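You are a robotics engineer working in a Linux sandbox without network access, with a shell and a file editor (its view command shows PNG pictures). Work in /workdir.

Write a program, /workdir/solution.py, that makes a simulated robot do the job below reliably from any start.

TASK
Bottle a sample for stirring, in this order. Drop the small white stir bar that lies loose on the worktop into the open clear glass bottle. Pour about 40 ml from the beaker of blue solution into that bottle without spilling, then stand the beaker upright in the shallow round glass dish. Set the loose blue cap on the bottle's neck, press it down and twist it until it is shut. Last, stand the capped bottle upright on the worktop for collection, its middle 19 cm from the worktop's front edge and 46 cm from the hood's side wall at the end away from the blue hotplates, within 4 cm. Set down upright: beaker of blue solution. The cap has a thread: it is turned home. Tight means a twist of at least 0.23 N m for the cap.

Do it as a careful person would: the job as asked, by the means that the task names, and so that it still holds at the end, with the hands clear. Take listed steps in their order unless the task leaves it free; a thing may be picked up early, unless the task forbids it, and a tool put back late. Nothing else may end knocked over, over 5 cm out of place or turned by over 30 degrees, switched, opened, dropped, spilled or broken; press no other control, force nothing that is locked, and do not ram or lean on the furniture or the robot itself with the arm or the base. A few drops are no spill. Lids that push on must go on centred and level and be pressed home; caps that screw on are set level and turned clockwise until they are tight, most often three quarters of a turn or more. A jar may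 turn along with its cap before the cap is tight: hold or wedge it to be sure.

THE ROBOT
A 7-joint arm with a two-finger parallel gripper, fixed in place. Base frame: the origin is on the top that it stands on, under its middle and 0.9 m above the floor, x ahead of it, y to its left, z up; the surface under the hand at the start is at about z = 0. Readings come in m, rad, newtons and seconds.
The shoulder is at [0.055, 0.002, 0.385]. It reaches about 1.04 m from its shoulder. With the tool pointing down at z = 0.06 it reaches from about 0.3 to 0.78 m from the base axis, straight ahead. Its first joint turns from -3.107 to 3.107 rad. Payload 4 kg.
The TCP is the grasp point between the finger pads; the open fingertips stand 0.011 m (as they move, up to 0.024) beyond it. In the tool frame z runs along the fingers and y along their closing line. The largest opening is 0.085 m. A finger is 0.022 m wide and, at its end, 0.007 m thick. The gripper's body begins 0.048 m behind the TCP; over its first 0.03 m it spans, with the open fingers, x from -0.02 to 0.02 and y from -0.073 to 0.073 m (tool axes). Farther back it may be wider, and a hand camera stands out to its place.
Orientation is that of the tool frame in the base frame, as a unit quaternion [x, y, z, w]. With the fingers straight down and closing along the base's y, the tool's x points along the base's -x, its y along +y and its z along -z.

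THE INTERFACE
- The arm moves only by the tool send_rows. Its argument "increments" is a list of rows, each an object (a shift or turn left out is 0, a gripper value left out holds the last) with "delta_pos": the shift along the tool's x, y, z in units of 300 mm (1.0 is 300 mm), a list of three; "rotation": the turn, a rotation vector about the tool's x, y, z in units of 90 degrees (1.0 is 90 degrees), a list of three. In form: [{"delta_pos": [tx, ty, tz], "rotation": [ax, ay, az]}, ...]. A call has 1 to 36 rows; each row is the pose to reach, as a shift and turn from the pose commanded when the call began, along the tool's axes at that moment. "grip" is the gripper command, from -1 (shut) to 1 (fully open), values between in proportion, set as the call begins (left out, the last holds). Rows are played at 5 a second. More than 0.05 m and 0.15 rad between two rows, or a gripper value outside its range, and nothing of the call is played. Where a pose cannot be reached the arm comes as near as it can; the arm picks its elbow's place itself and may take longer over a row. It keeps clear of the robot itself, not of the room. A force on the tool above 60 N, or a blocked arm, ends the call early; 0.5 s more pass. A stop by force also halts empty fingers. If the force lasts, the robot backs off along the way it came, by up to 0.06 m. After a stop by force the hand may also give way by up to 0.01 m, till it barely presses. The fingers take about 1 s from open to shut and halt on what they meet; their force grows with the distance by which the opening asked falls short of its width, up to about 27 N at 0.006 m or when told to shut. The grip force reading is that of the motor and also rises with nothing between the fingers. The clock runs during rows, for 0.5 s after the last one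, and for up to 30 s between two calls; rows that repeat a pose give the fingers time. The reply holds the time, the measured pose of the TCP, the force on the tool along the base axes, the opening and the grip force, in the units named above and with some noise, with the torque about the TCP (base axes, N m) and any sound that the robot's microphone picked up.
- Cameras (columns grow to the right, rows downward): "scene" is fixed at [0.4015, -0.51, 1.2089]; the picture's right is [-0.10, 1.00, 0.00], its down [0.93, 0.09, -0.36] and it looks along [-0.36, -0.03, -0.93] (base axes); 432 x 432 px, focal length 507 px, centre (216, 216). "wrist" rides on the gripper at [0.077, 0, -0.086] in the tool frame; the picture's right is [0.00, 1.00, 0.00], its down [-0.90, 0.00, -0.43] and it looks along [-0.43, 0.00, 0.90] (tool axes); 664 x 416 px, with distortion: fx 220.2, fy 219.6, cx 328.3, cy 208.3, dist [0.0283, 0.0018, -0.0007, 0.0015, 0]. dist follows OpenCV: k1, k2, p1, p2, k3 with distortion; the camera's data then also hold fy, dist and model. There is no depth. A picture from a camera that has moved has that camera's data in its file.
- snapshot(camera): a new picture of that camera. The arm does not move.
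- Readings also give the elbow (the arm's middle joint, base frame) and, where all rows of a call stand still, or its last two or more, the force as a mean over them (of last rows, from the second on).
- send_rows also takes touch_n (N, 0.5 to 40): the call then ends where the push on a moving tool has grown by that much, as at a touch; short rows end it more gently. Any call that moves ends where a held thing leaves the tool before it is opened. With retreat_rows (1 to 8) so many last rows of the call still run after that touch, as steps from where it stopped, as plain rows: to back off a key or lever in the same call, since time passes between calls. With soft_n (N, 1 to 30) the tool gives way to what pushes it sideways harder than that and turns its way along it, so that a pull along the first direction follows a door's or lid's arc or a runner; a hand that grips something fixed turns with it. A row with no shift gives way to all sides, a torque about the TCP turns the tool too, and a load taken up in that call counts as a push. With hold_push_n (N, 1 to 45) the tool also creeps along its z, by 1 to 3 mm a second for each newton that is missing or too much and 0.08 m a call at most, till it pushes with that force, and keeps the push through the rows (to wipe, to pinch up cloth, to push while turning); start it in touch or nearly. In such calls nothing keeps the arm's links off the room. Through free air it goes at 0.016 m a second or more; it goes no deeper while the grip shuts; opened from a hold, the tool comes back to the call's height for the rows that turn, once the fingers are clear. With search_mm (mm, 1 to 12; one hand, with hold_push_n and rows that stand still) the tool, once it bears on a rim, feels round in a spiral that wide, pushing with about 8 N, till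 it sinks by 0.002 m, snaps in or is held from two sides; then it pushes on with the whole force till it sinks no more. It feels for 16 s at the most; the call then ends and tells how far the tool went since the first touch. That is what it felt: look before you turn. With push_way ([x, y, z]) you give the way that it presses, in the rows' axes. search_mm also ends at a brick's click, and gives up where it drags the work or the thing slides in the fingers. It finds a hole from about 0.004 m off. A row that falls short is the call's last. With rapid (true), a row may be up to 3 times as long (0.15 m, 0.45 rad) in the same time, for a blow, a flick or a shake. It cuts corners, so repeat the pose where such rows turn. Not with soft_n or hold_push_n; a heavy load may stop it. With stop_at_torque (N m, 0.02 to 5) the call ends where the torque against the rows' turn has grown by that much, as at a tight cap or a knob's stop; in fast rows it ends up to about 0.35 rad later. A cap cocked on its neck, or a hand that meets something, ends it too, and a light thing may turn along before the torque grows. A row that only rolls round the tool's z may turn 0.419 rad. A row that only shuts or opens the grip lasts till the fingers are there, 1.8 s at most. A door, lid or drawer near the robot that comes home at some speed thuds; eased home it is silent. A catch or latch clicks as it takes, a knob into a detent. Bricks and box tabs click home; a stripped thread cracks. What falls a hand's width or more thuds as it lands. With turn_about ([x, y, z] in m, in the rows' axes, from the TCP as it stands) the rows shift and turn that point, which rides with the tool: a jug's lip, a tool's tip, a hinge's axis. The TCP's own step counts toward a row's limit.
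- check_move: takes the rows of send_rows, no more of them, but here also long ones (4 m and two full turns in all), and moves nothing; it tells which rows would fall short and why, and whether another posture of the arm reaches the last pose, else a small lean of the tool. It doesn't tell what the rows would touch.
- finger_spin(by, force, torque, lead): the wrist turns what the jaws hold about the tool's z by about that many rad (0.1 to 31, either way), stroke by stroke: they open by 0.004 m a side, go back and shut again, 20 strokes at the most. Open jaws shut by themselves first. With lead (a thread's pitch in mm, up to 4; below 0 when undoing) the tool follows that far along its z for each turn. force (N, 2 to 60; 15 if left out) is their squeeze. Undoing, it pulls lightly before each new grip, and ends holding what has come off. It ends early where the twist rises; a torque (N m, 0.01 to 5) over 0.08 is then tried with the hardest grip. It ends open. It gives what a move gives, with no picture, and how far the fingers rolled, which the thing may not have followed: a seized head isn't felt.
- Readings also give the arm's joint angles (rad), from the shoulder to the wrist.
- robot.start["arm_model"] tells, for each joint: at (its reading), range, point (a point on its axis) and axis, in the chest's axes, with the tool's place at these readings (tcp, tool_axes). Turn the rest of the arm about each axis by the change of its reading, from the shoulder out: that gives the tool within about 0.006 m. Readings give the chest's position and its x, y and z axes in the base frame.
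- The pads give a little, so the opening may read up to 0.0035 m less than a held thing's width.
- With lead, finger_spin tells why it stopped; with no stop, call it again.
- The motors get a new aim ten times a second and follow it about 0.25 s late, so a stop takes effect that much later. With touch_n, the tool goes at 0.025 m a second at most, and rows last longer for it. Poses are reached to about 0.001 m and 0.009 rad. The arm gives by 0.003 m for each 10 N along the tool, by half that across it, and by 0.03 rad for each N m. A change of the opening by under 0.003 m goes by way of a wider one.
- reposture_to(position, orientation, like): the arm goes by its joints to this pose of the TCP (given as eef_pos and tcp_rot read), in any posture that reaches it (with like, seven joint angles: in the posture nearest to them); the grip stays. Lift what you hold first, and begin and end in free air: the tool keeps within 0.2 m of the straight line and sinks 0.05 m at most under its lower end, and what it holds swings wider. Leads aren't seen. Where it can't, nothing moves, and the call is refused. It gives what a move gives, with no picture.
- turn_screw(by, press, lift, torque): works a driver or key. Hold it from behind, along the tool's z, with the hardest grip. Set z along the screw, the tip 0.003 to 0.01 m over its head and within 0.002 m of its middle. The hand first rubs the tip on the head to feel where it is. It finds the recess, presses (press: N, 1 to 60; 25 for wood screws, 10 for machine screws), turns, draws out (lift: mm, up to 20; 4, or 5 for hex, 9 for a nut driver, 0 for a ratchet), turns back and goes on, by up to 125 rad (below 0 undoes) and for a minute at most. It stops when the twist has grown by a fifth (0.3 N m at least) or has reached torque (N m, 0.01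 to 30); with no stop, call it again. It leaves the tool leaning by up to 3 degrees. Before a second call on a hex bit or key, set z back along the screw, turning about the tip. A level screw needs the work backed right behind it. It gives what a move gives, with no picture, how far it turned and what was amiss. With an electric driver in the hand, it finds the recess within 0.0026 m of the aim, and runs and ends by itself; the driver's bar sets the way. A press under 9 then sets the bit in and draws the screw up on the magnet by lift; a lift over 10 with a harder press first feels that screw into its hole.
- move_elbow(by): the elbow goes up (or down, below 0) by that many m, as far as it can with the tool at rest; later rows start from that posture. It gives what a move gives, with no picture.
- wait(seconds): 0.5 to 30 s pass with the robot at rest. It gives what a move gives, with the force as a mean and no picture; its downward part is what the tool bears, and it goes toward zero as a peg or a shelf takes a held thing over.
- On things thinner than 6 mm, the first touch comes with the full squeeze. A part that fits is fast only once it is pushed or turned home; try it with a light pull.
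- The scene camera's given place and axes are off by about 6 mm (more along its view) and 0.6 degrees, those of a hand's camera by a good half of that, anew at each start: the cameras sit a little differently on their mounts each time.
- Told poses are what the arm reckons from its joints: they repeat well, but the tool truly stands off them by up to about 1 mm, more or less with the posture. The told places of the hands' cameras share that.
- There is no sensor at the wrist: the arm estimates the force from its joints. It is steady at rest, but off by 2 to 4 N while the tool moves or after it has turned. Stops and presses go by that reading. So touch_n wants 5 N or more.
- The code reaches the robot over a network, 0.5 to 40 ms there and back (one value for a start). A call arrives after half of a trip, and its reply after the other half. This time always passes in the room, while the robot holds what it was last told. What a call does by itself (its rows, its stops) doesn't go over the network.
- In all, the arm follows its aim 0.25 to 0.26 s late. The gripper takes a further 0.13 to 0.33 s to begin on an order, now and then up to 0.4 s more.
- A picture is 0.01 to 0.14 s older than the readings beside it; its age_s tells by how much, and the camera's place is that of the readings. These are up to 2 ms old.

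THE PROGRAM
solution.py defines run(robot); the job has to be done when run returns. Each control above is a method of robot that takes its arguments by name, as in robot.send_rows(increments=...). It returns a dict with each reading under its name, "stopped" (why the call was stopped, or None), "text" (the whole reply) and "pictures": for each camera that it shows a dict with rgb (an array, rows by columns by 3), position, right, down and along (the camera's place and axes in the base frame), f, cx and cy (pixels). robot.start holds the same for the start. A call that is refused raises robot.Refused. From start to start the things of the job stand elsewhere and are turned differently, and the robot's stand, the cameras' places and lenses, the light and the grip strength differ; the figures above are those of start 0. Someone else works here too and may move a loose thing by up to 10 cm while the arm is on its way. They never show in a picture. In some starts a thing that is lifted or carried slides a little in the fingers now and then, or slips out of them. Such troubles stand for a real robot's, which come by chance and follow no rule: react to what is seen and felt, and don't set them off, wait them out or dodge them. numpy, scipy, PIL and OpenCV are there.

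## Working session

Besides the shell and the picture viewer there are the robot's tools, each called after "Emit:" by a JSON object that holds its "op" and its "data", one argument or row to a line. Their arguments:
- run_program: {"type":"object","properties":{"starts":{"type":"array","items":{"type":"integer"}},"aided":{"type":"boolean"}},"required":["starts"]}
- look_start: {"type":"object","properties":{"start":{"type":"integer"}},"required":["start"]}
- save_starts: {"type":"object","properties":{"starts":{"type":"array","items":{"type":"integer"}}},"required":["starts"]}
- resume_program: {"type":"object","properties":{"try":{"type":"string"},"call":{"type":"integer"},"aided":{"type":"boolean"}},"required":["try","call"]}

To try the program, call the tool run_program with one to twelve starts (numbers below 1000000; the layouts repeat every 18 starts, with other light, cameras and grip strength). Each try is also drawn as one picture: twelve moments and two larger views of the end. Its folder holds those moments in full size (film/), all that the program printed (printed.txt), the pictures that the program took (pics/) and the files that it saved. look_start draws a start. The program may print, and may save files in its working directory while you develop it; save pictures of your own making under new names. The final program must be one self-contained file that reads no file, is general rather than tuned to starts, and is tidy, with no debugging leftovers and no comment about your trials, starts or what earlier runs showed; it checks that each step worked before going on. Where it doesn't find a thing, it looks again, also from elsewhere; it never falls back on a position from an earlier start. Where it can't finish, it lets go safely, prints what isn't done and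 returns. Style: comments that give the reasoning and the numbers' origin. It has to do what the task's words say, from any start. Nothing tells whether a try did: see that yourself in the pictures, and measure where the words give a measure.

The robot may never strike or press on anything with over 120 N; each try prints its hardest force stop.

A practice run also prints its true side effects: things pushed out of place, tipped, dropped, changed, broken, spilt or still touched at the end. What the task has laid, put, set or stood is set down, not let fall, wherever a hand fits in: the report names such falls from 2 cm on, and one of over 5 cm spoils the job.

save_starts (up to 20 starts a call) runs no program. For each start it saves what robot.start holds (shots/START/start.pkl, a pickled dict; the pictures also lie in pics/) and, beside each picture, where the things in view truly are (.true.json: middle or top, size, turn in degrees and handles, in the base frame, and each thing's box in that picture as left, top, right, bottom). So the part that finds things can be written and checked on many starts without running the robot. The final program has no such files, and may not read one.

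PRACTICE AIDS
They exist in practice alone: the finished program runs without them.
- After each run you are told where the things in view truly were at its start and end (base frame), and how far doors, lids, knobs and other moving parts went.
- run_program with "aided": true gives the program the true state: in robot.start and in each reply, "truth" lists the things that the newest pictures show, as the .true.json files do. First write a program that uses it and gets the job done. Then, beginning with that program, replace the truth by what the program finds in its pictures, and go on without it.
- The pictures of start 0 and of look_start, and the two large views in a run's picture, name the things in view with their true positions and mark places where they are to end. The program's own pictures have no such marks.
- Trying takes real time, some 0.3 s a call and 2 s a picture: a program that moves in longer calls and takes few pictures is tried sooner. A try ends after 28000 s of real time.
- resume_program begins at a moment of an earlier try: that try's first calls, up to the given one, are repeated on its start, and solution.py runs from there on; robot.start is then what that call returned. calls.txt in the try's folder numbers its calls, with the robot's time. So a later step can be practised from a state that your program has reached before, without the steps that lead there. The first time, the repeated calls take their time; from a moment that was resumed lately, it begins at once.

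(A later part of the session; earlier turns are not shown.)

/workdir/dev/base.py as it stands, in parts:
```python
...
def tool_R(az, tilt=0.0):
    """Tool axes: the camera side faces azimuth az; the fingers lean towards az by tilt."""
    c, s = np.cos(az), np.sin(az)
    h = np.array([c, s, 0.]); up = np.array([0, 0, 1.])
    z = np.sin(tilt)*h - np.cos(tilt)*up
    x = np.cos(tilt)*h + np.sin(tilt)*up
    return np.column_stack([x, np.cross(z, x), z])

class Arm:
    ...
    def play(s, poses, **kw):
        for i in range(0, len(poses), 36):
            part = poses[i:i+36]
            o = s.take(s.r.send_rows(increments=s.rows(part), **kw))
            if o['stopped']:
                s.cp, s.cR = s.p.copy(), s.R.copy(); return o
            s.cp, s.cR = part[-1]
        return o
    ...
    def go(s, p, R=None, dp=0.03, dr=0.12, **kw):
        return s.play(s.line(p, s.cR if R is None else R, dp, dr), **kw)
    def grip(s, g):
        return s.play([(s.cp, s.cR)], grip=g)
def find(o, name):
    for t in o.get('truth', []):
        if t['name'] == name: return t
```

Emit:
{"op": "run_program", "data": {
  "starts": [0],
  "aided": true
}}

```text
start 0: the program ran to its end; ended at 11 s after 10 calls; force stops 0; side effects: none; picture: runs/002_start0/film.png
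truly, at the start (base frame, m): long stir bar middle [-0.096, -0.405, 0.005], turned -52.0 degrees; sample bottle middle [0.001, -0.498, 0.068], turned 71.0 degrees; beaker of blue solution middle [-0.103, -0.641, 0.038], turned -70.0 degrees; glass dish middle [0.051, -0.802, 0.007], turned -54.0 degrees; hood worktop front top [-0.015, -0.41, 0.0], turned 90.0 degrees; conical flask middle [-0.21, -0.38, 0.073], turned 90.0 degrees; lab beaker middle [-0.21, -0.26, 0.048], turned 130.0 degrees
truly, at the end (base frame, m): long stir bar middle [-0.096, -0.405, 0.005], turned -52.0 degrees; sample bottle middle [0.001, -0.498, 0.068], turned 71.0 degrees; beaker of blue solution middle [-0.103, -0.641, 0.038], turned -70.0 degrees; glass dish middle [0.051, -0.802, 0.007], turned -54.0 degrees; hood worktop front top [-0.015, -0.41, 0.0], turned 90.0 degrees; cap middle [-0.01, -0.62, 0.013], turned 90.0 degrees; teaspoon middle [-0.18, -0.75, 0.007], turned 95.0 degrees; digital scale tare button middle [-0.174, -0.865, 0.019], slid to -0.0 (shut 0.0, open 0.002); jar lid middle [-0.31, -0.775, 0.09], turned 90.0 degrees; salt jar middle [-0.31, -0.775, 0.047], turned 90.0 degrees; sponge middle [-0.325, -0.635, 0.016]; digital scale middle [-0.26, -0.92, 0.009], turned 90.0 degrees; cork ring middle [-0.335, -0.52, 0.015], turned 90.0 degrees; conical flask middle [-0.21, -0.38, 0.073], turned 90.0 degrees; bottle cap middle [-0.45, -0.615, 0.127], turned 76.0 degrees; ethyl acetate bottle middle [-0.45, -0.615, 0.066], turned 76.0 degrees
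truly, parts that move: water valve turns from 0 (shut) to 180 (open) degrees: 0 at the start, 0 to 0 on the way, 0 at the end; digital scale tare button slides from 0 (shut) to 2 (open) mm: -0 at the start, -0 to -0 on the way, -0 at the end
0], [0.0, 1.0, 0.0], [0.0, 0.0, 1.0]]
{'stopped': None, 'text': 'every row is in reach', 'every row is in reach': '', 'truth': [{'name': 'long stir bar', 'centre': [-0.096, -0.405, 0.005], 'size': [0.033, 0.01, 0.01], 'yaw': -52.0, 'tilt': 0, 'foot_top_z': [0.0, 0.01]}, {'name': 'sample bottle', 'centre': [0.001, -0.498, 0.068], 'size': [0.07, 0.07, 0.136], 'yaw': 71.0, 'tilt': 0, 'foot_top_z': [0.0, 0.136]}, {'name': 'beaker of blue solution', 'centre': [-0.103, -0.641, 0.038], 'size': [0.059, 0.057, 0.076], 'yaw': -70.0, 'tilt': 0, 'foot_top_z': [0.0, 0.076]}, {'name': 'glass dish', 'centre': [0.051, -0.802, 0.007], 'size': [0.088, 0.088, 0.014], 'yaw': -54.0, 'tilt': 0, 'foot_top_z': [0.0, 0.014]}, {'name': 'hood worktop front', 'top': [-0.015, -0.41, 0.0], 'size': [1.12, 0.23], 'yaw': 90.0}, {'name': 'cap', 'centre': [-0.01, -0.62, 0.013], 'size': [0.047, 0.047, 0.026], 'yaw': 90.0, 'tilt': 0, 'foot_top_z': [0.0, 0.026]}, {'name': 'teaspoon', 'centre': [-0.18, -0.75, 0.007], 'size': [0.14, 0.029, 0.014], 'yaw': 95.0, 'tilt': 0, 'foot_top_z': [0.0, 0.014], 'handles': [[-0.178, -0.769, 0.007]]}, {'name': 'digital scale tare button', 'centre': [-0.174, -0.865, 0.019], 'handles': [[-0.174, -0.865, 0.021]], 'moves': 'slides', 'axis': [0.0, 0.0, -1.0], 'now': -0.0, 'shut_open': [0.0, 0.002]}, {'name': 'jar lid', 'centre': [-0.31, -0.775, 0.09], 'size': [0.07, 0.069, 0.015], 'yaw': 90.0, 'tilt': 0, 'foot_top_z': [0.083, 0.098]}, {'name': 'salt jar', 'centre': [-0.31, -0.775, 0.047], 'size': [0.072, 0.072, 0.094], 'yaw': 90.0, 'tilt': 0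, 'foot_top_z': [0.0, 0.094]}, {'name': 'sponge', 'centre': [-0.325, -0.635, 0.016], 'corners': [[-0.37, -0.605, 0.029], [-0.37, -0.665, 0.003], [-0.28, -0.665, 0.003], [-0.28, -0.605, 0.003]], 'top_z': 0.032}, {'name': 'digital scale', 'centre': [-0.26, -0.92, 0.009], 'size': [0.17, 0.22, 0.018], 'yaw': 90.0, 'tilt': 0, 'foot_top_z': [0.0, 0.018]}, {'name': 'cork ring', 'centre': [-0.335, -0.52, 0.015], 'size': [0.11, 0.11, 0.03], 'yaw': 90.0, 'tilt': 0, 'foot_top_z': [0.0, 0.03]}, {'name': 'conical flask', 'centre': [-0.21, -0.38, 0.073], 'size': [0.084, 0.084, 0.145], 'yaw': 90.0, 'tilt': 0, 'foot_top_z': [0.0, 0.145]}, {'name': 'bottle cap', 'centre': [-0.45, -0.615, 0.127], 'size': [0.034, 0.034, 0.016], 'yaw': 76.0, 'tilt': 0, 'foot_top_z': [0.119, 0.135]}, {'name': 'ethyl acetate bottle', 'centre': [-0.45, -0.615, 0.066], 'size': [0.066, 0.066, 0.132], 'yaw': 76.0, 'tilt': 0, 'foot_top_z': [0.0, 0.132]}], 'pictures': {}}
```

```bash
cd /workdir; ls -R runs | head -60; cut -c1-420 runs/002_start0/printed.txt | grep -v "^chest\|^\[{" | head -60; cat runs/002_start0/calls.txt | cut -c1-200
```

```text
runs:
002_start0

runs/002_start0:
calls.txt
film
film.png
pics
printed.txt
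solution.py

runs/002_start0/film:
00_0s.png
01_0s.png
02_6s.png
03_6s.png
04_6s.png
05_6s.png
06_11s.png
07_11s.png
08_11s.png
09_11s.png
10_11s.png
11_11s.png

runs/002_start0/pics:
000_scene.json
000_scene.png
000_wrist.json
000_wrist.png
004_wrist.json
004_wrist.png
006_wrist.json
006_wrist.png
008_wrist.json
008_wrist.png
011_wrist.json
011_wrist.png
/workdir/runs/002_start0 True ['Refused', 'start']
dict_keys(['stopped', 'text', 'clock', 'eef_pos', 'tcp_rot', 'contact_force', 'torque', 'finger_gap', 'finger_force', 'joint angles', 'elbow', 'chest position', 'chest axes', 'truth', 'pictures', 'arm_model'])
dict_keys(['stopped', 'text', 'clock', 'eef_pos', 'tcp_rot', 'contact_force', 'torque', 'finger_gap', 'finger_force', 'joint angles', 'elbow', "joints allow a turn about the tool's z of", 'chest position', 'chest axes', 'truth', 'pictures']) dict_keys([]) clock: 2.4
eef_pos: [0.0004, -0.4998, 0.3495]
tcp_rot: [-0.001, 1.0, 0.001, 0.0]
contact_force: [0.5, 1.4, 0.2]
torque: [-0.44, -0.09, 0.02]
finger_gap: 0.0851
finger_force: 0.1
joint angles: [-1.696, 0.506, -0.009, 1.368, 0.005, 1.269, -1.452]
elbow: [0.029, -0.2021, 0.753]
joints allow a turn about the tool's z of: [2.443, -5.236]
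clock: 5.7
eef_pos: [-0.0004, -0.4997, 0.3493]
tcp_rot: [-0.707, 0.708, 0.001, -0.001]
contact_force: [0.7, 3.1, -3.1]
torque: [-0.34, -0.01, 0.51]
finger_gap: 0.0851
finger_force: 0.1
joint angles: [-1.918, 0.538, -0.379, 1.36, 0.202, 1.281, -0.044]
elbow: [-0.0181, -0.1991, 0.7469]
joints allow a turn about the tool's z of: [4.014, -3.665]
dict_keys(['stopped', 'text', 'taken', 'truth', 'pictures']) taken
clock: 7.5
eef_pos: [0.0002, -0.4796, 0.199]
tcp_rot: [-0.706, 0.708, 0.001, 0.0]
contact_force: [1.5, 3.3, -2.4]
torque: [-0.43, 0.06, 0.53]
finger_gap: 0.0851
finger_force: 0.1
joint angles: [-1.904, 0.674, -0.326, 1.662, 0.272, 0.852, -0.112]
elbow: [-0.031, -0.2451, 0.715]
joints allow a turn about the tool's z of: [4.014, -3.84]
clock: 9.4
eef_pos: [-0.1031, -0.5997, 0.1208]
tcp_rot: [0.664, -0.664, 0.242, 0.242]
contact_force: [1.2, 3.5, -2.1]
torque: [-0.76, 0.05, 0.41]
finger_gap: 0.0851
finger_force: 0.1
joint angles: [-2.101, 0.897, -0.206, 1.906, 0.415, -0.316, 0.016]
elbow: [-0.1111, -0.2799, 0.648]
joints allow a turn about the tool's z of: [5.76, -5.236]
clock: 11.0
eef_pos: [-0.05, -0.6995, 0.2003]
tcp_rot: [-0.663, 0.665, -0.242, -0.243]
contact_force: [2.0, 2.8, -2.3]
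torque: [-0.53, 0.09, 0.39]
finger_gap: 0.0851
finger_force: 0.0
joint angles: [-1.936, 0.833, -0.243, 1.606, 0.328, 0.037, -0.063]
elbow: [-0.0558, -0.288, 0.6691]
joints allow a turn about the tool's z of: [4.538, -4.014]
{'stopped': None, 'text': 'every row is in reach', 'every row is in reach': '', 'truth': [{'name': 'long stir bar', 'centre': [-0.096, -0.405, 0.005], 'size': [0.033, 0.01, 0.01], 'yaw': -52.0, 'tilt': 0, 'foot_top_z': [0.0, 0.01]}, {'name': 'sample bottle', 'centre': [0.001, -0.498, 0.068], 'size': [0.07, 0.07, 0.136], 'yaw': 71.0, 'tilt': 0, 'foot_top_z': [0.0, 0.136]}, {'name': 'beaker of blue solution', 'centre':
1 2.4 s send_rows
2 5.7 s send_rows
3 5.7 s snapshot
4 7.5 s send_rows
5 7.5 s snapshot
6 9.4 s send_rows
7 9.4 s snapshot
8 11.0 s send_rows
9 11.1 s snapshot
10 11.1 s check_move
```

View /workdir/runs/002_start0/film.png

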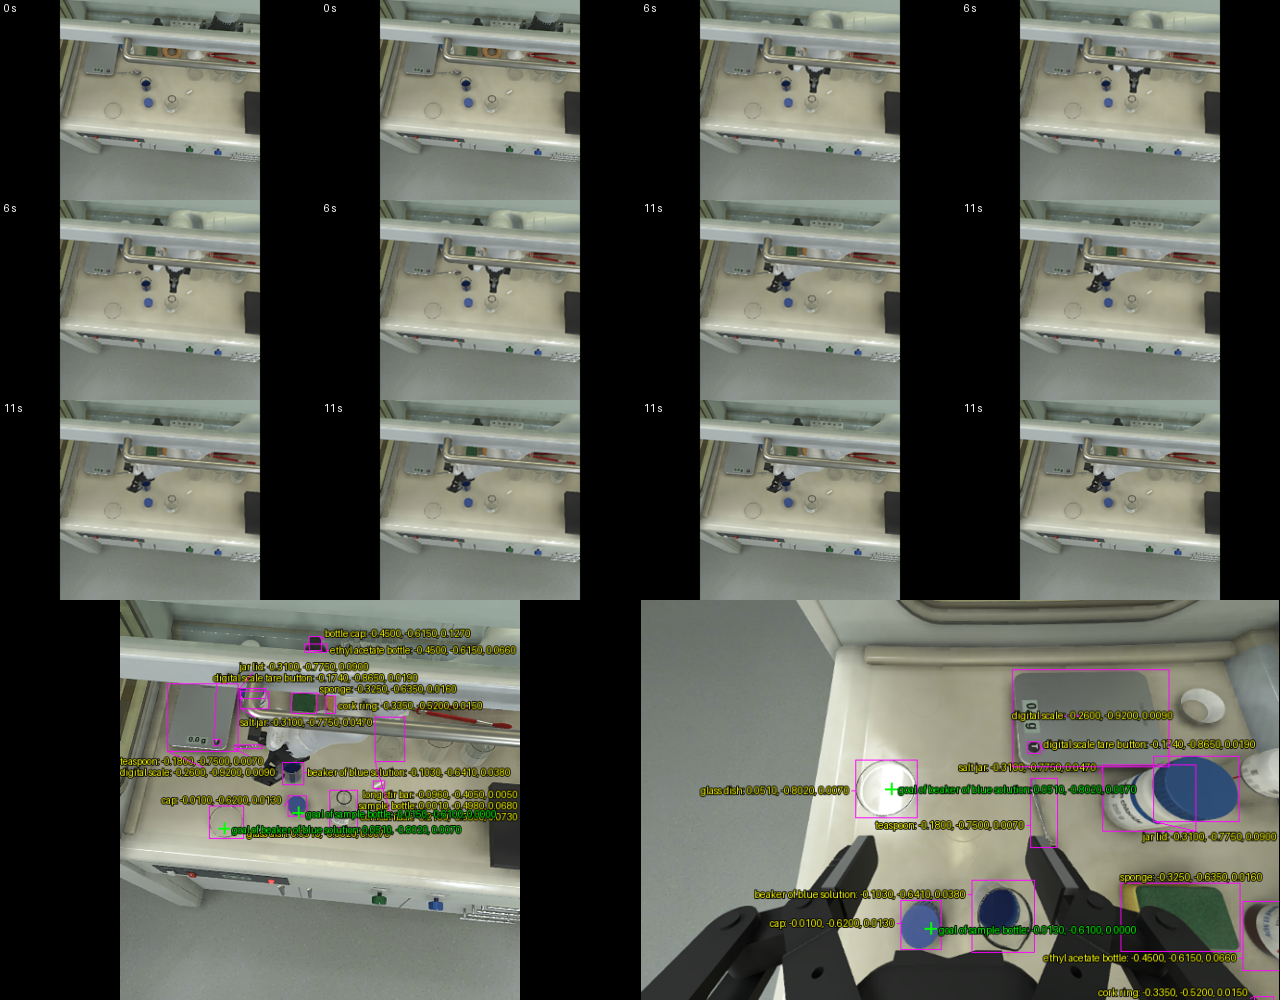

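```bash
cd /workdir; cat > dev/mont.py <<'E'
import sys,cv2,numpy as np
# usage: mont.py out cols scale [crop x0,y0,x1,y1 | -] files...
out,cols,sc,crop=sys.argv[1],int(sys.argv[2]),float(sys.argv[3]),sys.argv[4]
ims=[]
for f in sys.argv[5:]:
    i=cv2.imread(f)
    if crop!='-':
        x0,y0,x1,y1=map(int,crop.split(',')); i=i[y0:y1,x0:x1]
    i=cv2.resize(i,None,fx=sc,fy=sc,interpolation=cv2.INTER_CUBIC if sc>1 else cv2.INTER_AREA)
    p=f.split('/'); cv2.putText(i,(p[1][:14]+' ' if len(p)>2 else '')+p[-1][:7],(3,14),0,0.45,(0,0,255),1); ims.append(i)
H=max(i.shape[0] for i in ims);W=max(i.shape[1] for i in ims)
ims=[cv2.copyMakeBorder(i,0,H-i.shape[0],0,W-i.shape[1],0) for i in ims]
while len(ims)%cols: ims.append(ims[0]*0)
cv2.imwrite(out,np.vstack([np.hstack(ims[r:r+cols]) for r in range(0,len(ims),cols)]))
E
python3 dev/mont.py view/a.png 2 1 - runs/002_start0/pics/00[468]_wrist.png runs/002_start0/pics/011_wrist.png; python3 - <<'E'
import pickle,numpy as np
from scipy.spatial.transform import Rotation as Rot
np.set_printoptions(precision=4,suppress=True)
for s in [0,1,3,4,5,6,7,9,12]:
    d=pickle.load(open(f'/workdir/shots/{s}/start.pkl','rb')); w=d['pictures']['wrist']
    R=Rot.from_quat(d['tcp_rot']).as_matrix()
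    print(s,R.T@(w['position']-d['eef_pos']),R.T@w['along'],R.T@w['right'],w['f'],w['fy'],w['cx'],w['cy'],w['dist'],w['rgb'].shape,d['pictures']['scene']['rgb'].shape)
E
```

```text
0 [ 0.0775  0.     -0.0862] [-0.4311 -0.0013  0.9023] [-0.0007  1.      0.0011] 220.2 219.6 328.3 208.3 [ 0.0283  0.0018 -0.0007  0.0015  0.    ] (416, 664, 3) (432, 432, 3)
1 [ 0.077   0.0004 -0.0862] [-0.431   0.0002  0.9024] [-0.0015  1.     -0.0008] 220.2 219.6 328.3 208.3 [ 0.0283  0.0018 -0.0007  0.0015  0.    ] (416, 664, 3) (432, 432, 3)
3 [ 0.0763 -0.0001 -0.0862] [-0.4304  0.0004  0.9026] [ 0.0002  1.     -0.0004] 220.2 219.6 328.3 208.3 [ 0.0283  0.0018 -0.0007  0.0015  0.    ] (416, 664, 3) (432, 432, 3)
4 [ 0.077  -0.0009 -0.0863] [-0.428   0.0008  0.9038] [-0.0006  1.     -0.0012] 220.2 219.6 328.3 208.3 [ 0.0283  0.0018 -0.0007  0.0015  0.    ] (416, 664, 3) (432, 432, 3)
5 [ 0.0771 -0.     -0.086 ] [-0.4292  0.001   0.9032] [-0.001   1.     -0.0017] 220.2 219.6 328.3 208.3 [ 0.0283  0.0018 -0.0007  0.0015  0.    ] (416, 664, 3) (432, 432, 3)
6 [ 0.0765  0.0005 -0.0865] [-0.4288 -0.0008  0.9035] [-0.0001  1.      0.0007] 220.2 219.6 328.3 208.3 [ 0.0283  0.0018 -0.0007  0.0015  0.    ] (416, 664, 3) (432, 432, 3)
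7 [ 0.0772  0.0003 -0.0865] [-0.4302 -0.0013  0.9028] [0.0003 1.     0.0015] 220.2 219.6 328.3 208.3 [ 0.0283  0.0018 -0.0007  0.0015  0.    ] (416, 664, 3) (432, 432, 3)
9 [ 0.0763  0.0003 -0.0864] [-0.4316  0.0013  0.9021] [ 0.001   1.     -0.0009] 220.2 219.6 328.3 208.3 [ 0.0283  0.0018 -0.0007  0.0015  0.    ] (416, 664, 3) (432, 432, 3)
12 [ 0.0771 -0.0006 -0.0867] [-0.432   0.0007  0.902 ] [ 0.0003  1.     -0.0006] 220.2 219.6 328.3 208.3 [ 0.0283  0.0018 -0.0007  0.0015  0.    ] (416, 664, 3) (432, 432, 3)
```

View /workdir/view/a.png

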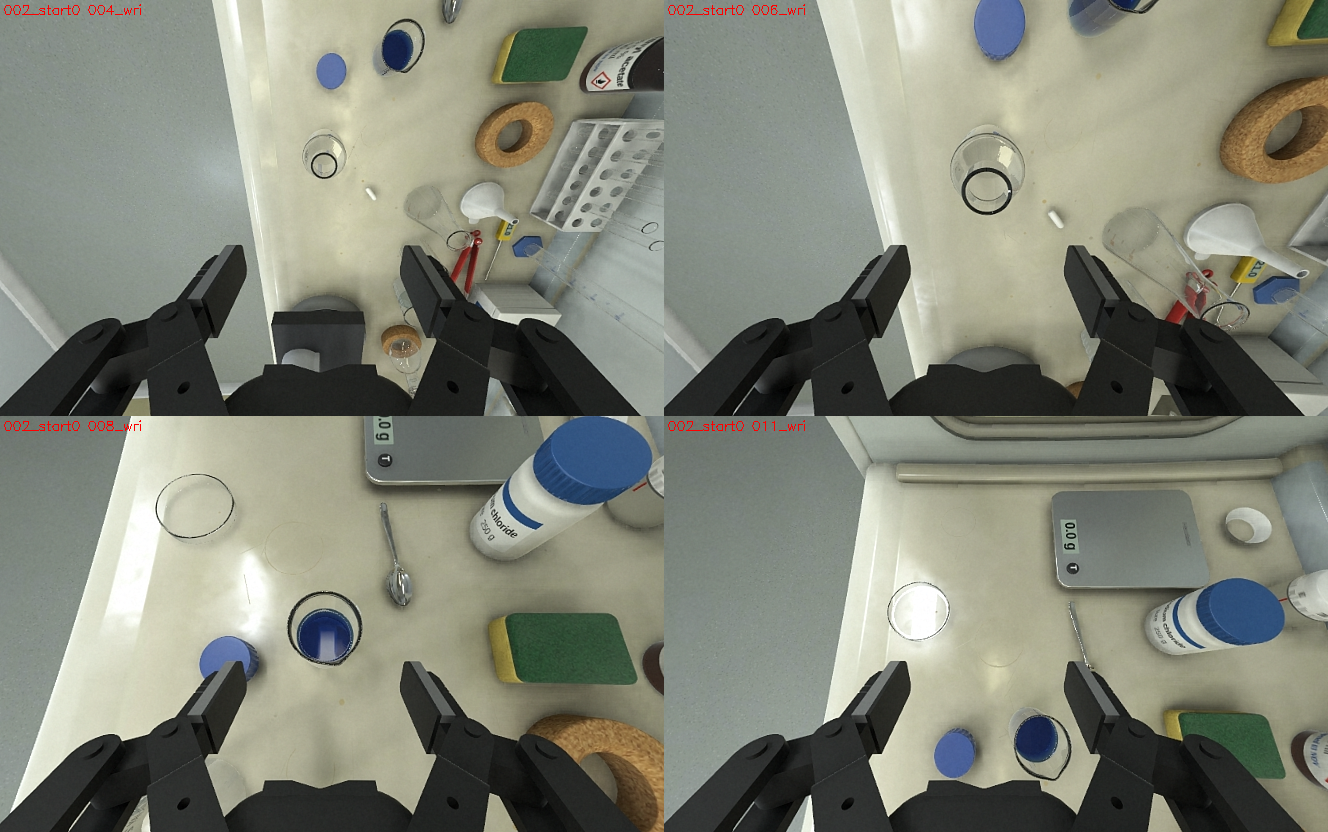

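```bash
cd /workdir; python3 - <<'E'
import cv2,numpy as np
d='runs/002_start0/pics/'
a=cv2.imread(d+'008_wrist.png')[160:270,270:380]; b=cv2.imread(d+'006_wrist.png')[115:225,270:380]; c=cv2.imread(d+'011_wrist.png')[270:380,320:430]
cv2.imwrite('view/a.png',np.hstack([cv2.resize(i,None,fx=4,fy=4,interpolation=cv2.INTER_CUBIC) for i in (a,b,c)]))
E
cat runs/002_start0/pics/008_wrist.json
```

```text
{"position": [-0.1036, -0.6034, 0.2366], "right": [-1.0, 0.003, -0.0013], "down": [0.0033, 0.9669, -0.2554], "along": [0.0005, -0.2554, -0.9669], "f": 220.2, "cx": 328.3, "cy": 208.3, "fy": 219.6, "dist": [0.0283, 0.0018, -0.0007, 0.0015, 0], "model": "radial", "age_s": 0.113}
```

View /workdir/view/a.png

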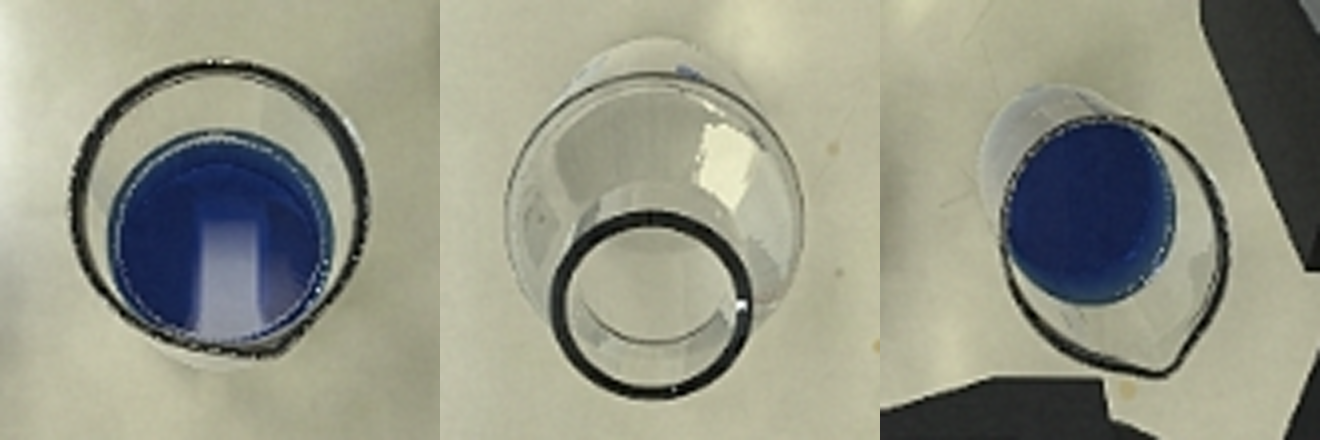

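```bash
cd /workdir; cat > dev/e2.py <<'E'
def st(o, tag):
    print(tag, o['clock'], o['eef_pos'], 'F', o['contact_force'], 'T', o['torque'], 'gap', o['finger_gap'], o['finger_force'], o['stopped'], [l for l in o['text'].split('\n') if l.split(':')[0] not in ('clock','eef_pos','tcp_rot','contact_force','torque','finger_gap','finger_force','elbow','chest position','chest axes',"joints allow a turn about the tool's z of")])
def run(robot):
    a = Arm(robot)
    B = np.array(find(robot.start, 'beaker of blue solution')['centre']); M = np.array(find(robot.start, 'sample bottle')['centre'])
    az = np.radians(-120); al = np.radians(45)
    R = tool_R(az, al)
    a.go([0, -0.5, 0.35], tool_R(np.pi))
    g = np.array([B[0], B[1], 0.045])
    a.go(g+[0,0,0.2], R)
    st(a.go(g-R[:,2]*0.05+[0,0,0.03], R), 'pre'); robot.snapshot(camera='wrist')
    st(a.go(g, R, dp=0.01), 'at'); robot.snapshot(camera='wrist')
    st(robot.wait(seconds=1), 'wait')
    st(a.grip(-1), 'grip'); o = robot.snapshot(camera='wrist'); print(find(o, 'beaker of blue solution'))
    st(a.go(g+[0,0,0.15], dp=0.015), 'lift'); o = robot.snapshot(camera='wrist'); print(find(o, 'beaker of blue solution'))
    st(robot.wait(seconds=1), 'wait')
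    h = np.array([np.cos(az), np.sin(az), 0])
    lip = R.T@(h*0.028+[0,0,0.076-0.045])
    def pose(th):
        Rt = tool_R(az, al-th)
        d = np.degrees(th)
        L = np.array([M[0], M[1], 0.136+np.interp(d, [0, 40, 50, 70], [0.08, 0.025, 0.018, 0.012])]) - h*0.005
        return L-Rt@lip, Rt
    st(a.go(*pose(0), dp=0.015), 'over'); robot.snapshot(camera='wrist')
    st(a.play([pose(np.radians(d)) for d in np.arange(2, 41, 2)]), '40'); o = robot.snapshot(camera='wrist'); print(find(o, 'beaker of blue solution'))
    for d0 in range(40, 68, 4):
        st(a.play([pose(np.radians(d)) for d in np.arange(d0+0.5, d0+4.1, 0.5)]), d0+4); o = robot.snapshot(camera='wrist'); print(find(o, 'beaker of blue solution'))
    st(robot.wait(seconds=2), 'wait'); robot.snapshot(camera='wrist'); robot.snapshot(camera='scene')
    st(a.play([pose(np.radians(d)) for d in np.arange(66, -1, -3)]), 'back'); o = robot.snapshot(camera='wrist'); print(o['truth'][:4])
    st(robot.wait(seconds=1), 'wait')
    D = np.array(find(robot.start, 'glass dish')['centre'])
    R = tool_R(np.radians(-90), al)
    st(a.go([D[0], D[1], 0.18], R, dp=0.015), 'dish')
    st(a.go([D[0], D[1], 0.06], R, dp=0.015), 'dish'); robot.snapshot(camera='wrist')
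    st(a.go([D[0], D[1], 0.035], R, dp=0.002, touch_n=6), 'down'); robot.snapshot(camera='wrist')
    st(a.grip(1), 'open')
    st(a.go(a.cp-R[:,2]*0.05+[0,0,0.05], dp=0.015), 'away');robot.snapshot(camera='wrist')
    a.go([0, -0.65, 0.25], dp=0.03)
    a.go([M[0], M[1]+0.08, 0.2], tool_R(np.radians(-90), 0.3)); robot.snapshot(camera='wrist')
E
cat dev/base.py dev/e2.py > solution.py
```

```text
(no output)
```

Emit:
{"op": "run_program", "data": {
  "starts": [0],
  "aided": true
}}

```text
start 0: the program crashed; ended at 23 s after 17 calls; force stops 0; side effects: sash is still touched; beaker blue is still touched; pressed on sash with the arm or base; picture: runs/003_start0/film.png
truly, at the start (base frame, m): long stir bar middle [-0.096, -0.405, 0.005], turned -52.0 degrees; sample bottle middle [0.001, -0.498, 0.068], turned 71.0 degrees; beaker of blue solution middle [-0.103, -0.641, 0.038], turned -70.0 degrees; glass dish middle [0.051, -0.802, 0.007], turned -54.0 degrees; hood worktop front top [-0.015, -0.41, 0.0], turned 90.0 degrees; conical flask middle [-0.21, -0.38, 0.073], turned 90.0 degrees; lab beaker middle [-0.21, -0.26, 0.048], turned 130.0 degrees
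truly, at the end (base frame, m): long stir bar middle [-0.096, -0.405, 0.005], turned -52.0 degrees; sample bottle middle [0.001, -0.498, 0.068], turned 70.0 degrees; beaker of blue solution middle [0.018, -0.468, 0.176], turned -74.0 degrees; glass dish middle [0.051, -0.802, 0.007], turned -54.0 degrees; cap middle [-0.01, -0.62, 0.013], turned 90.0 degrees; conical flask middle [-0.21, -0.38, 0.073], turned 90.0 degrees; lab beaker middle [-0.21, -0.26, 0.048], turned 130.0 degrees; teaspoon middle [-0.18, -0.75, 0.007], turned 95.0 degrees; water valve middle [0.193, -0.37, -0.148], turned to 0.0 degrees (shut 0.0, open 180.0); small funnel middle [-0.33, -0.38, 0.048], turned 90.0 degrees; cork ring middle [-0.335, -0.52, 0.015], turned 90.0 degrees; beaker of water middle [-0.21, -0.15, 0.048], turned 90.0 degrees; sponge middle [-0.325, -0.635, 0.016]
truly, parts that move: digital scale tare button slides from 0 (shut) to 2 (open) mm: -0 at the start, -0 to -0 on the way, -0 at the end; water valve turns from 0 (shut) to 180 (open) degrees: 0 at the start, 0 to 0 on the way, 0 at the end
7, 1.799, 0.422, -0.503, -1.344]']
{'name': 'beaker of blue solution', 'centre': [-0.104, -0.641, 0.038], 'size': [0.059, 0.057, 0.076], 'yaw': -71.0, 'tilt': 0, 'foot_top_z': [0.0, 0.076]}
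lift 15.4 [-0.1031, -0.6403, 0.195] F [0.9, 3.2, -4.6] T [-0.75, 0.24, 0.49] gap 0.0542 26.6 None ['joint angles: [-1.223, 0.888, 0.731, 1.852, 0.707, -0.243, -1.312]']
{'name': 'beaker of blue solution', 'centre': [-0.104, -0.64, 0.188], 'size': [0.059, 0.057, 0.076], 'yaw': -71.0, 'tilt': 0, 'foot_top_z': [0.15, 0.226]}
wait 17.0 [-0.1029, -0.6405, 0.1949] F [1.4, 3.2, -4.6] T [-0.78, 0.23, 0.4] gap 0.0542 26.4 None ['mean force: [1.26, 3.16, -4.44]', 'joint angles: [-1.223, 0.888, 0.733, 1.852, 0.705, -0.246, -1.312]']
over 20.4 [0.0168, -0.4686, 0.1848] F [1.2, 2.5, -3.0] T [-0.5, 0.08, 0.45] gap 0.0542 26.8 None ['joint angles: [-0.637, 0.92, 1.035, 2.414, 0.358, -0.492, -1.262]']
40 23.1 [0.0182, -0.4635, 0.1805] F [1.6, 2.1, -0.2] T [-0.48, 0.22, 0.37] gap 0.0539 26.9 stopped in row 11: the arm was blocked (upper arm on something outside); the commanded pose is now the measured one ['joint angles: [-1.089, 0.59, 0.531, 2.217, 0.689, -0.012, -1.309]', 'the upper arm leant on something, up to 211 N', 'hardest press of base, trunk or arm so far: 200 N', 'stops so far: 1', 'stopped in row 11: the arm was blocked (upper arm on something outside); the commanded pose is now the measured one']
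{'name': 'beaker of blue solution', 'centre': [0.016, -0.467, 0.175], 'size': [0.059, 0.057, 0.076], 'yaw': -75.0, 'tilt': 4, 'foot_top_z': [0.135, 0.216]}
Traceback (most recent call last):
  File "solution.py", line 65, in run
    st(a.play([pose(np.radians(d)) for d in np.arange(d0+0.5, d0+4.1, 0.5)]), d0+4); o = robot.snapshot(camera='wrist'); print(find(o, 'beaker of blue solution'))
       ~~~~~~^^^^^^^^^^^^^^^^^^^^^^^^^^^^^^^^^^^^^^^^^^^^^^^^^^^^^^^^^^^^^^^
  File "solution.py", line 22, in play
    o = s.take(s.r.send_rows(increments=s.rows(part), **kw))
               ~~~~~~~~~~~~~^^^^^^^^^^^^^^^^^^^^^^^^^^^^^^^
Refused: row 1 steps farther than a row can; nothing moved
```

```bash
cd /workdir; cut -c1-330 runs/003_start0/printed.txt | head -8; cat > dev/kin.py <<'E'
import numpy as np
from scipy.spatial.transform import Rotation as Rot
def rodr(ax, a):
    K = np.array([[0,-ax[2],ax[1]],[ax[2],0,-ax[0]],[-ax[1],ax[0],0]])
    return np.eye(3)+np.sin(a)*K+(1-np.cos(a))*K@K
class Kin:
    def __init__(s, st):
        m = st['arm_model']; C = np.array(st['chest axes']).T; c = np.array(st['chest position'])
        s.at = np.array(m['at']); s.lim = np.array(m['range'])
        s.pt = np.array(m['point'])@C.T+c; ax = np.array(m['axis'])@C.T; s.ax = ax/np.linalg.norm(ax,axis=1)[:,None]
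        s.tcp = C@np.array(m['tcp'])+c; s.R0 = Rot.from_matrix(C@np.array(m['tool_axes']).T).as_matrix()
    def fk(s, q):
        R = np.eye(3); t = np.zeros(3); P=[]; A=[]
        for i in range(7):
            P.append(R@s.pt[i]+t); A.append(R@s.ax[i])
            Ri = rodr(s.ax[i], q[i]-s.at[i]); t = t+R@(s.pt[i]-Ri@s.pt[i]); R = R@Ri
        return R@s.tcp+t, R@s.R0, np.array(P), np.array(A)
E
python3 - <<'E'
import sys; sys.path.insert(0,'/workdir/dev')
from kin import *; import pickle
np.set_printoptions(precision=4,suppress=True)
K=Kin(pickle.load(open('/workdir/shots/0/start.pkl','rb')))
for q in ([-0.637, 0.92, 1.035, 2.414, 0.358, -0.492, -1.262],[-1.089, 0.59, 0.531, 2.217, 0.689, -0.012, -1.309],[0]*7):
    p,R,P,A=K.fk(np.array(q)); print(p); print(P)
print(A,R)
for s in [1,3,4,5,6,7,8,11,14,15]:
    d=pickle.load(open(f'/workdir/shots/{s}/start.pkl','rb')); print(s,d['elbow'],d['eef_pos'])
E
python3 dev/mont.py view/a.png 2 1.6 - shots/4/pics/000_scene.png shots/14/pics/000_scene.png shots/3/pics/000_scene.png shots/13/pics/000_scene.png
```

```text
pre 6.8 [-0.0855, -0.61, 0.1105] F [2.0, 2.2, -1.2] T [-0.67, 0.24, 0.42] gap 0.0851 0.1 None ['joint angles: [-1.094, 1.143, 0.864, 1.958, 0.487, -0.494, -1.319]']
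at 9.0 [-0.1031, -0.6408, 0.0445] F [2.3, 3.4, -0.9] T [-0.64, 0.28, 0.47] gap 0.0851 0.1 None ['joint angles: [-1.162, 1.316, 0.827, 1.799, 0.422, -0.503, -1.342]']
wait 10.6 [-0.1029, -0.6407, 0.0448] F [2.1, 3.3, -1.2] T [-0.62, 0.23, 0.49] gap 0.0851 0.1 None ['mean force: [2.25, 3.26, -1.01]', 'joint angles: [-1.162, 1.314, 0.827, 1.799, 0.422, -0.503, -1.344]']
grip 12.7 [-0.1027, -0.6408, 0.0448] F [2.0, 3.3, -1.5] T [-0.61, 0.27, 0.46] gap 0.0542 27.1 None ['mean force: [2.11, 3.28, -1.25]', 'joint angles: [-1.162, 1.314, 0.827, 1.799, 0.422, -0.503, -1.344]']
{'name': 'beaker of blue solution', 'centre': [-0.104, -0.641, 0.038], 'size': [0.059, 0.057, 0.076], 'yaw': -71.0, 'tilt': 0, 'foot_top_z': [0.0, 0.076]}
lift 15.4 [-0.1031, -0.6403, 0.195] F [0.9, 3.2, -4.6] T [-0.75, 0.24, 0.49] gap 0.0542 26.6 None ['joint angles: [-1.223, 0.888, 0.731, 1.852, 0.707, -0.243, -1.312]']
{'name': 'beaker of blue solution', 'centre': [-0.104, -0.64, 0.188], 'size': [0.059, 0.057, 0.076], 'yaw': -71.0, 'tilt': 0, 'foot_top_z': [0.15, 0.226]}
wait 17.0 [-0.1029, -0.6405, 0.1949] F [1.4, 3.2, -4.6] T [-0.78, 0.23, 0.4] gap 0.0542 26.4 None ['mean force: [1.26, 3.16, -4.44]', 'joint angles: [-1.223, 0.888, 0.733, 1.852, 0.705, -0.246, -1.312]']
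[ 0.017 -0.469  0.185]
[[ 0.06   -0.0001  0.2565]
 [ 0.0568 -0.0044  0.3848]
 [ 0.1876 -0.109   0.5123]
 [ 0.3268 -0.2079  0.6354]
 [ 0.1955 -0.255   0.4804]
 [ 0.1264 -0.2792  0.4037]
 [ 0.0673 -0.3819  0.2853]]
[ 0.0184 -0.4629  0.1799]
[[ 0.06   -0.0001  0.2565]
 [ 0.0552 -0.0026  0.3848]
 [ 0.1039 -0.1092  0.5597]
 [ 0.1643 -0.2127  0.7326]
 [ 0.1187 -0.2954  0.5467]
 [ 0.0925 -0.3375  0.453 ]
 [ 0.0525 -0.4053  0.3052]]
[0.0599 0.0013 1.4295]
[[ 0.06   -0.0001  0.2565]
 [ 0.06   -0.0054  0.3848]
 [ 0.06   -0.0118  0.5952]
 [ 0.06   -0.0055  0.8056]
 [ 0.0599  0.001   1.014 ]
 [ 0.0599  0.0011  1.12  ]
 [ 0.0599  0.0013  1.2875]]
[[ 0.      0.      1.    ]
 [-0.0004  1.      0.    ]
 [-0.      0.     -1.    ]
 [-0.0005  1.      0.    ]
 [-0.      0.     -1.    ]
 [-0.0006  1.      0.    ]
 [ 0.0001  0.     -1.    ]] [[-1.      0.0005 -0.0001]
 [-0.0005 -1.     -0.    ]
 [-0.0001 -0.      1.    ]]
1 [0.127, 0.083, 0.792] [0.322, 0.3287, 0.4562]
3 [0.056, 0.0751, 0.7989] [-0.0035, 0.3761, 0.4189]
4 [0.08, 0.1028, 0.7931] [-0.0764, 0.3685, 0.4216]
5 [0.248, -0.07, 0.755] [0.2522, -0.3847, 0.4343]
6 [0.0778, 0.037, 0.804] [0.1695, 0.3358, 0.4613]
7 [0.0829, 0.068, 0.799] [0.0206, 0.3758, 0.4664]
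8 [0.067, 0.0878, 0.796] [-0.0524, 0.3726, 0.4217]
11 [0.2629, -0.038, 0.7519] [0.2975, -0.3504, 0.4228]
14 [0.1251, 0.1969, 0.7509] [-0.1527, 0.3437, 0.4365]
15 [0.2501, -0.043, 0.758] [0.2931, -0.3553, 0.4543]
```

View /workdir/view/a.png

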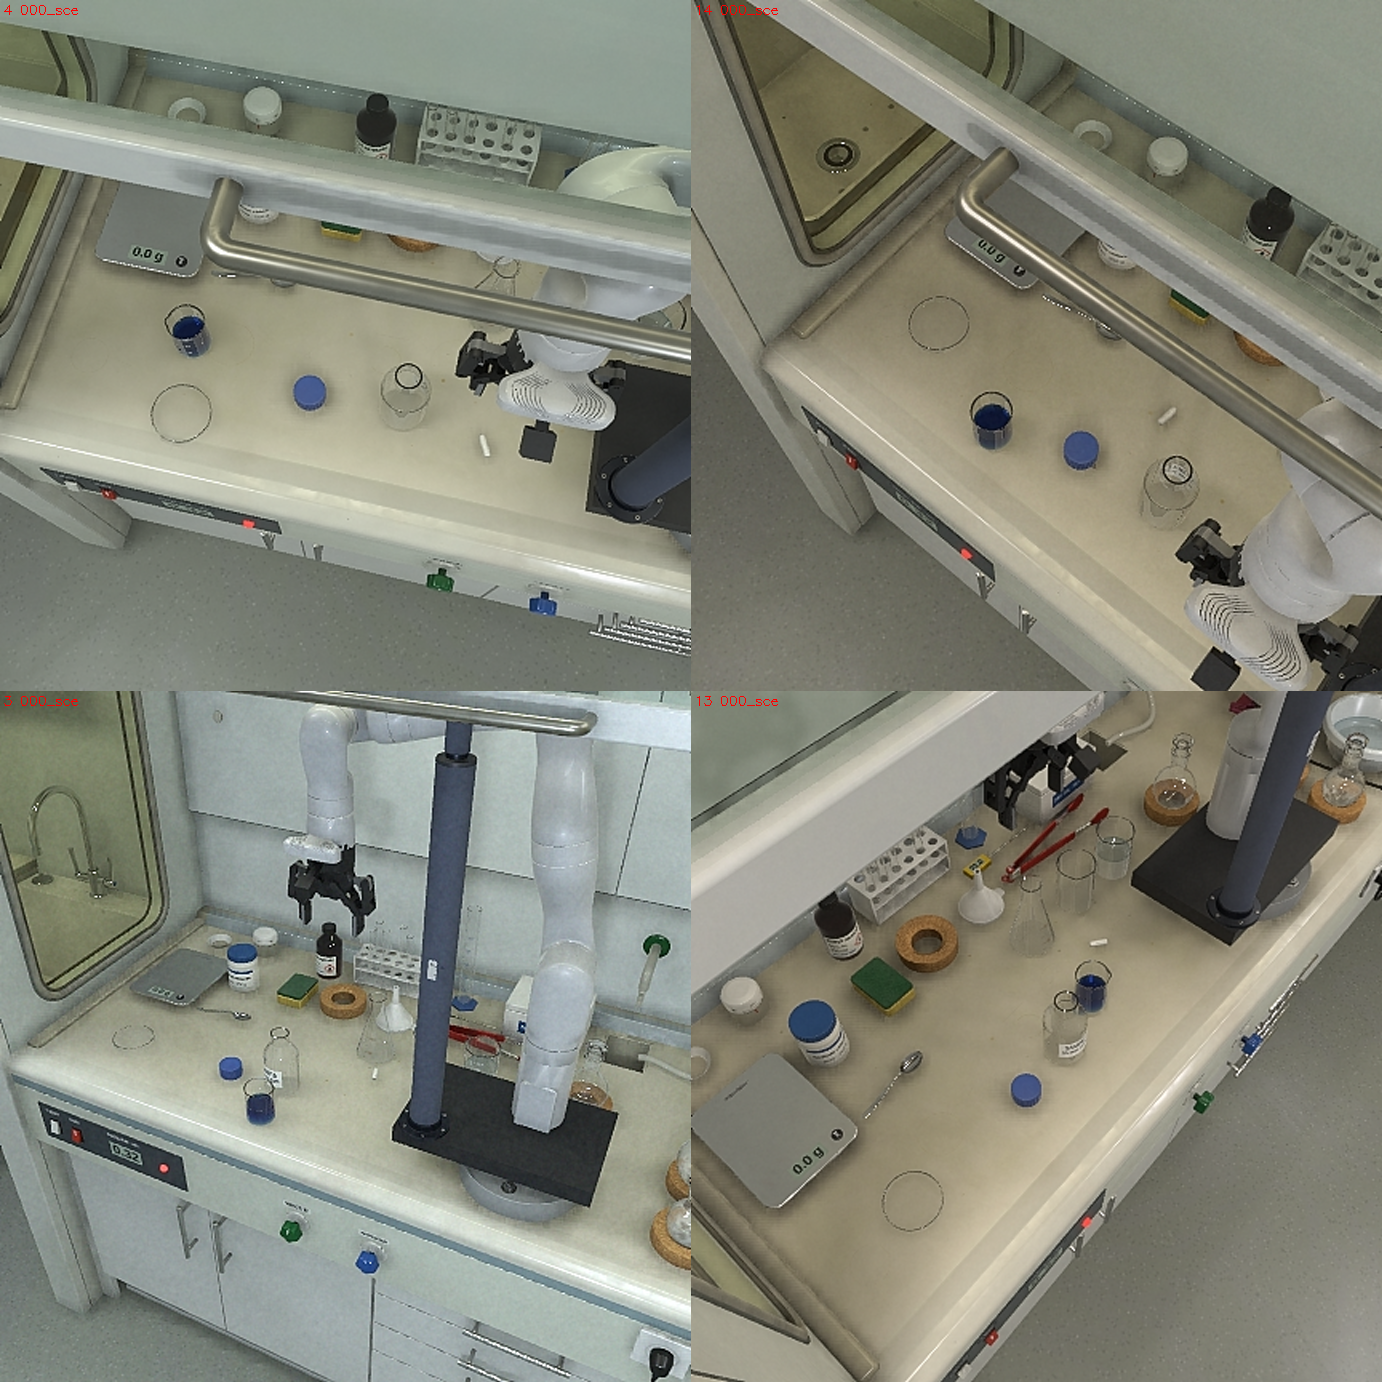

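```bash
cd /workdir; python3 - <<'E'
import pickle,numpy as np
np.set_printoptions(precision=4,suppress=True)
def ray(s,u,v):
    c=pickle.load(open(f'shots/{s}/start.pkl','rb'))['pictures']['scene']
    u/=1.6;v/=1.6
    return c['position'],c['along']+c['right']*(u-c['cx'])/c['f']+c['down']*(v-c['cy'])/c['f']
def xz(*rs):
    A=[];b=[]
    for p,d in rs:
        n=np.array([d[2],-d[0]]);n/=np.linalg.norm(n);A.append(n);b.append(n@p[[0,2]])
    x=np.linalg.lstsq(np.array(A),np.array(b),rcond=None)[0];return x,np.array(A)@x-b
def tri(*rs):
    A=sum(np.eye(3)-np.outer(d,d)/(d@d) for p,d in rs);b=sum((np.eye(3)-np.outer(d,d)/(d@d))@p for p,d in rs);return np.linalg.solve(A,b)
print('lower',xz(ray(4,690,287),ray(3,690,54),ray(13,0,219),ray(14,690,425)))
print('upper',xz(ray(4,690,225),ray(3,690,14),ray(13,0,134)))
print('handle',xz(ray(4,690,345),ray(3,560,29),ray(14,690,495)))
print('root',tri(ray(4,228,187),ray(14,314,157)))
print('post foot',tri(ray(4,630,490),ray(3,427,432),ray(13,545,220)))
print('plate corner front',tri(ray(4,587,500),ray(3,393,435),ray(13,538,240)))
print('plate corner back',tri(ray(3,447,372),ray(13,440,178)))
for uv in [(440,75),(475,75),(412,425),(442,425),(447,50),(470,50)]:
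    p,d=ray(3,*uv);t=(-0.06-p[0])/d[0];print(p+t*d)
E
```

```text
lower (array([-0.1483,  0.8066]), array([-0.0022, -0.0073,  0.0176, -0.0096]))
upper (array([-0.1264,  0.8332]), array([-0.0031, -0.0022,  0.005 ]))
handle (array([-0.1931,  0.8193]), array([ 0.0022, -0.    , -0.0022]))
root [-0.1297  0.6126  0.7778]
post foot [-0.0654  0.1702  0.1019]
plate corner front [-0.0881  0.2209  0.1004]
plate corner back [0.1309 0.2015 0.086 ]
[-0.06    0.1935  0.7123]
[-0.06    0.1474  0.7187]
[-0.06    0.1986  0.1049]
[-0.06    0.1446  0.1267]
[-0.06    0.1866  0.7442]
[-0.06    0.1569  0.748 ]
```

```bash
cd /workdir; cat > dev/iktest.py <<'E'
import sys; sys.path.insert(0,'/workdir/dev')
from kin import *; from base import *
np.set_printoptions(precision=3,suppress=True)
K=Kin(pickle.load(open('/workdir/shots/0/start.pkl','rb')))
def follow(q0,q1,n=40,W=np.ones(7)):
    p0,R0,_,_=K.fk(q0);p1,R1,_,_=K.fk(q1);rv=Rot.from_matrix(R0.T@R1).as_rotvec();q=np.array(q0,float)
    for k in range(1,n+1):
        pt=p0+(p1-p0)*k/n;Rt=R0@Rot.from_rotvec(rv*k/n).as_matrix()
        for it in range(3):
            p,R,P,A=K.fk(q);J=np.vstack([np.cross(A,p-P).T,A.T]);e=np.r_[pt-p,Rot.from_matrix(Rt@R.T).as_rotvec()]
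            q+=W*(J.T@np.linalg.solve((J*W)@J.T+1e-6*np.eye(6),e))
    return q
Q=[[-1.991, 0.206, 0.066, 1.466, -0.014, 1.471, -1.084],[-1.696, 0.506, -0.009, 1.368, 0.005, 1.269, -1.452],[-1.918, 0.538, -0.379, 1.36, 0.202, 1.281, -0.044],[-1.904, 0.674, -0.326, 1.662, 0.272, 0.852, -0.112],[-2.101, 0.897, -0.206, 1.906, 0.415, -0.316, 0.016],[-1.936, 0.833, -0.243, 1.606, 0.328, 0.037, -0.063]]
Q2=[[-1.094, 1.143, 0.864, 1.958, 0.487, -0.494, -1.319],[-1.162, 1.316, 0.827, 1.799, 0.422, -0.503, -1.342],[-1.223, 0.888, 0.731, 1.852, 0.707, -0.243, -1.312],[-0.637, 0.92, 1.035, 2.414, 0.358, -0.492, -1.262],[-1.089, 0.59, 0.531, 2.217, 0.689, -0.012, -1.309]]
for S in (Q,Q2):
  for a,b in zip(S,S[1:]): print(np.array(b),follow(np.array(a),np.array(b)))
E
python3 dev/iktest.py
```

```text
[-1.696  0.506 -0.009  1.368  0.005  1.269 -1.452] [-1.697  0.506 -0.011  1.368  0.006  1.269 -1.453]
[-1.918  0.538 -0.379  1.36   0.202  1.281 -0.044] [-1.914  0.537 -0.372  1.36   0.198  1.28  -0.041]
[-1.904  0.674 -0.326  1.662  0.272  0.852 -0.112] [-1.906  0.675 -0.33   1.662  0.275  0.853 -0.115]
[-2.101  0.897 -0.206  1.906  0.415 -0.316  0.016] [-2.095  0.896 -0.197  1.906  0.43  -0.319 -0.003]
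[-1.936  0.833 -0.243  1.606  0.328  0.037 -0.063] [-1.936  0.833 -0.243  1.606  0.329  0.037 -0.064]
[-1.162  1.316  0.827  1.799  0.422 -0.503 -1.342] [-1.161  1.317  0.829  1.799  0.424 -0.504 -1.346]
[-1.223  0.888  0.731  1.852  0.707 -0.243 -1.312] [-1.216  0.892  0.743  1.852  0.731 -0.249 -1.341]
[-0.637  0.92   1.035  2.414  0.358 -0.492 -1.262] [-0.64   0.917  1.03   2.414  0.349 -0.49  -1.252]
[-1.089  0.59   0.531  2.217  0.689 -0.012 -1.309] [-1.089  0.59   0.531  2.217  0.688 -0.012 -1.308]
```

```bash
cd /workdir; cat > dev/overlay.py <<'E'
import pickle,numpy as np,cv2,sys
def proj(c,P):
    d=np.array(P,float)-c['position'];x=d@c['right'];y=d@c['down'];z=d@c['along']
    x=x/z;y=y/z
    if 'dist' in c:
        k1,k2,p1,p2,k3=c['dist'];r=x*x+y*y;g=1+k1*r+k2*r*r
        x,y=x*g+2*p1*x*y+p2*(r+2*x*x),y*g+p1*(r+2*y*y)+2*p2*x*y
    return np.c_[c['f']*x+c['cx'],c.get('fy',c['f'])*y+c['cy']],z
def line(im,c,a,b,col,sc):
    P=np.linspace(a,b,60);uv,z=proj(c,P);uv=uv[z>0.05]
    uv=uv[np.abs(uv).max(1)<3000]
    cv2.polylines(im,[np.int32(uv*sc*8)],False,col,1,cv2.LINE_AA,3)
if __name__=='__main__':
  ims=[]
  for s,cam in [(3,'scene'),(4,'scene'),(13,'scene'),(12,'scene')]:
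    d=pickle.load(open(f'shots/{s}/start.pkl','rb'));c=d['pictures'][cam];S=np.sign(d['eef_pos'][1]);F=np.array([S,S,1]);sc=1.5
    im=cv2.resize(c['rgb'][:,:,::-1],None,fx=sc,fy=sc,interpolation=cv2.INTER_CUBIC)
    for x,z,col in [(-0.135,0.78,(0,0,255)),(-0.10,0.78,(255,0,255)),(-0.135,0.84,(0,255,0)),(-0.19,0.805,(255,0,0))]:
        line(im,c,F*[x,-0.3,z],F*[x,1.1,z],col,sc)
    line(im,c,F*[-0.175,-0.3,0],F*[-0.175,1.07,0],(0,255,255),sc);line(im,c,F*[-0.175,1.07,0],F*[0.5,1.07,0],(0,255,255),sc)
    B=[[-0.1,0.21,0.1],[0.12,0.21,0.1],[0.12,-0.13,0.1],[-0.1,-0.13,0.1]]
    for i in range(4): line(im,c,B[i],B[(i+1)%4],(0,255,255),sc)
    line(im,c,[-0.065,0.17,0.1],[-0.065,0.17,0.8],(0,255,255),sc)
    ims.append(im)
  cv2.imwrite('view/a.png',np.vstack([np.hstack(ims[:2]),np.hstack(ims[2:])]))
E
python3 dev/overlay.py
```

```text
(no output)
```

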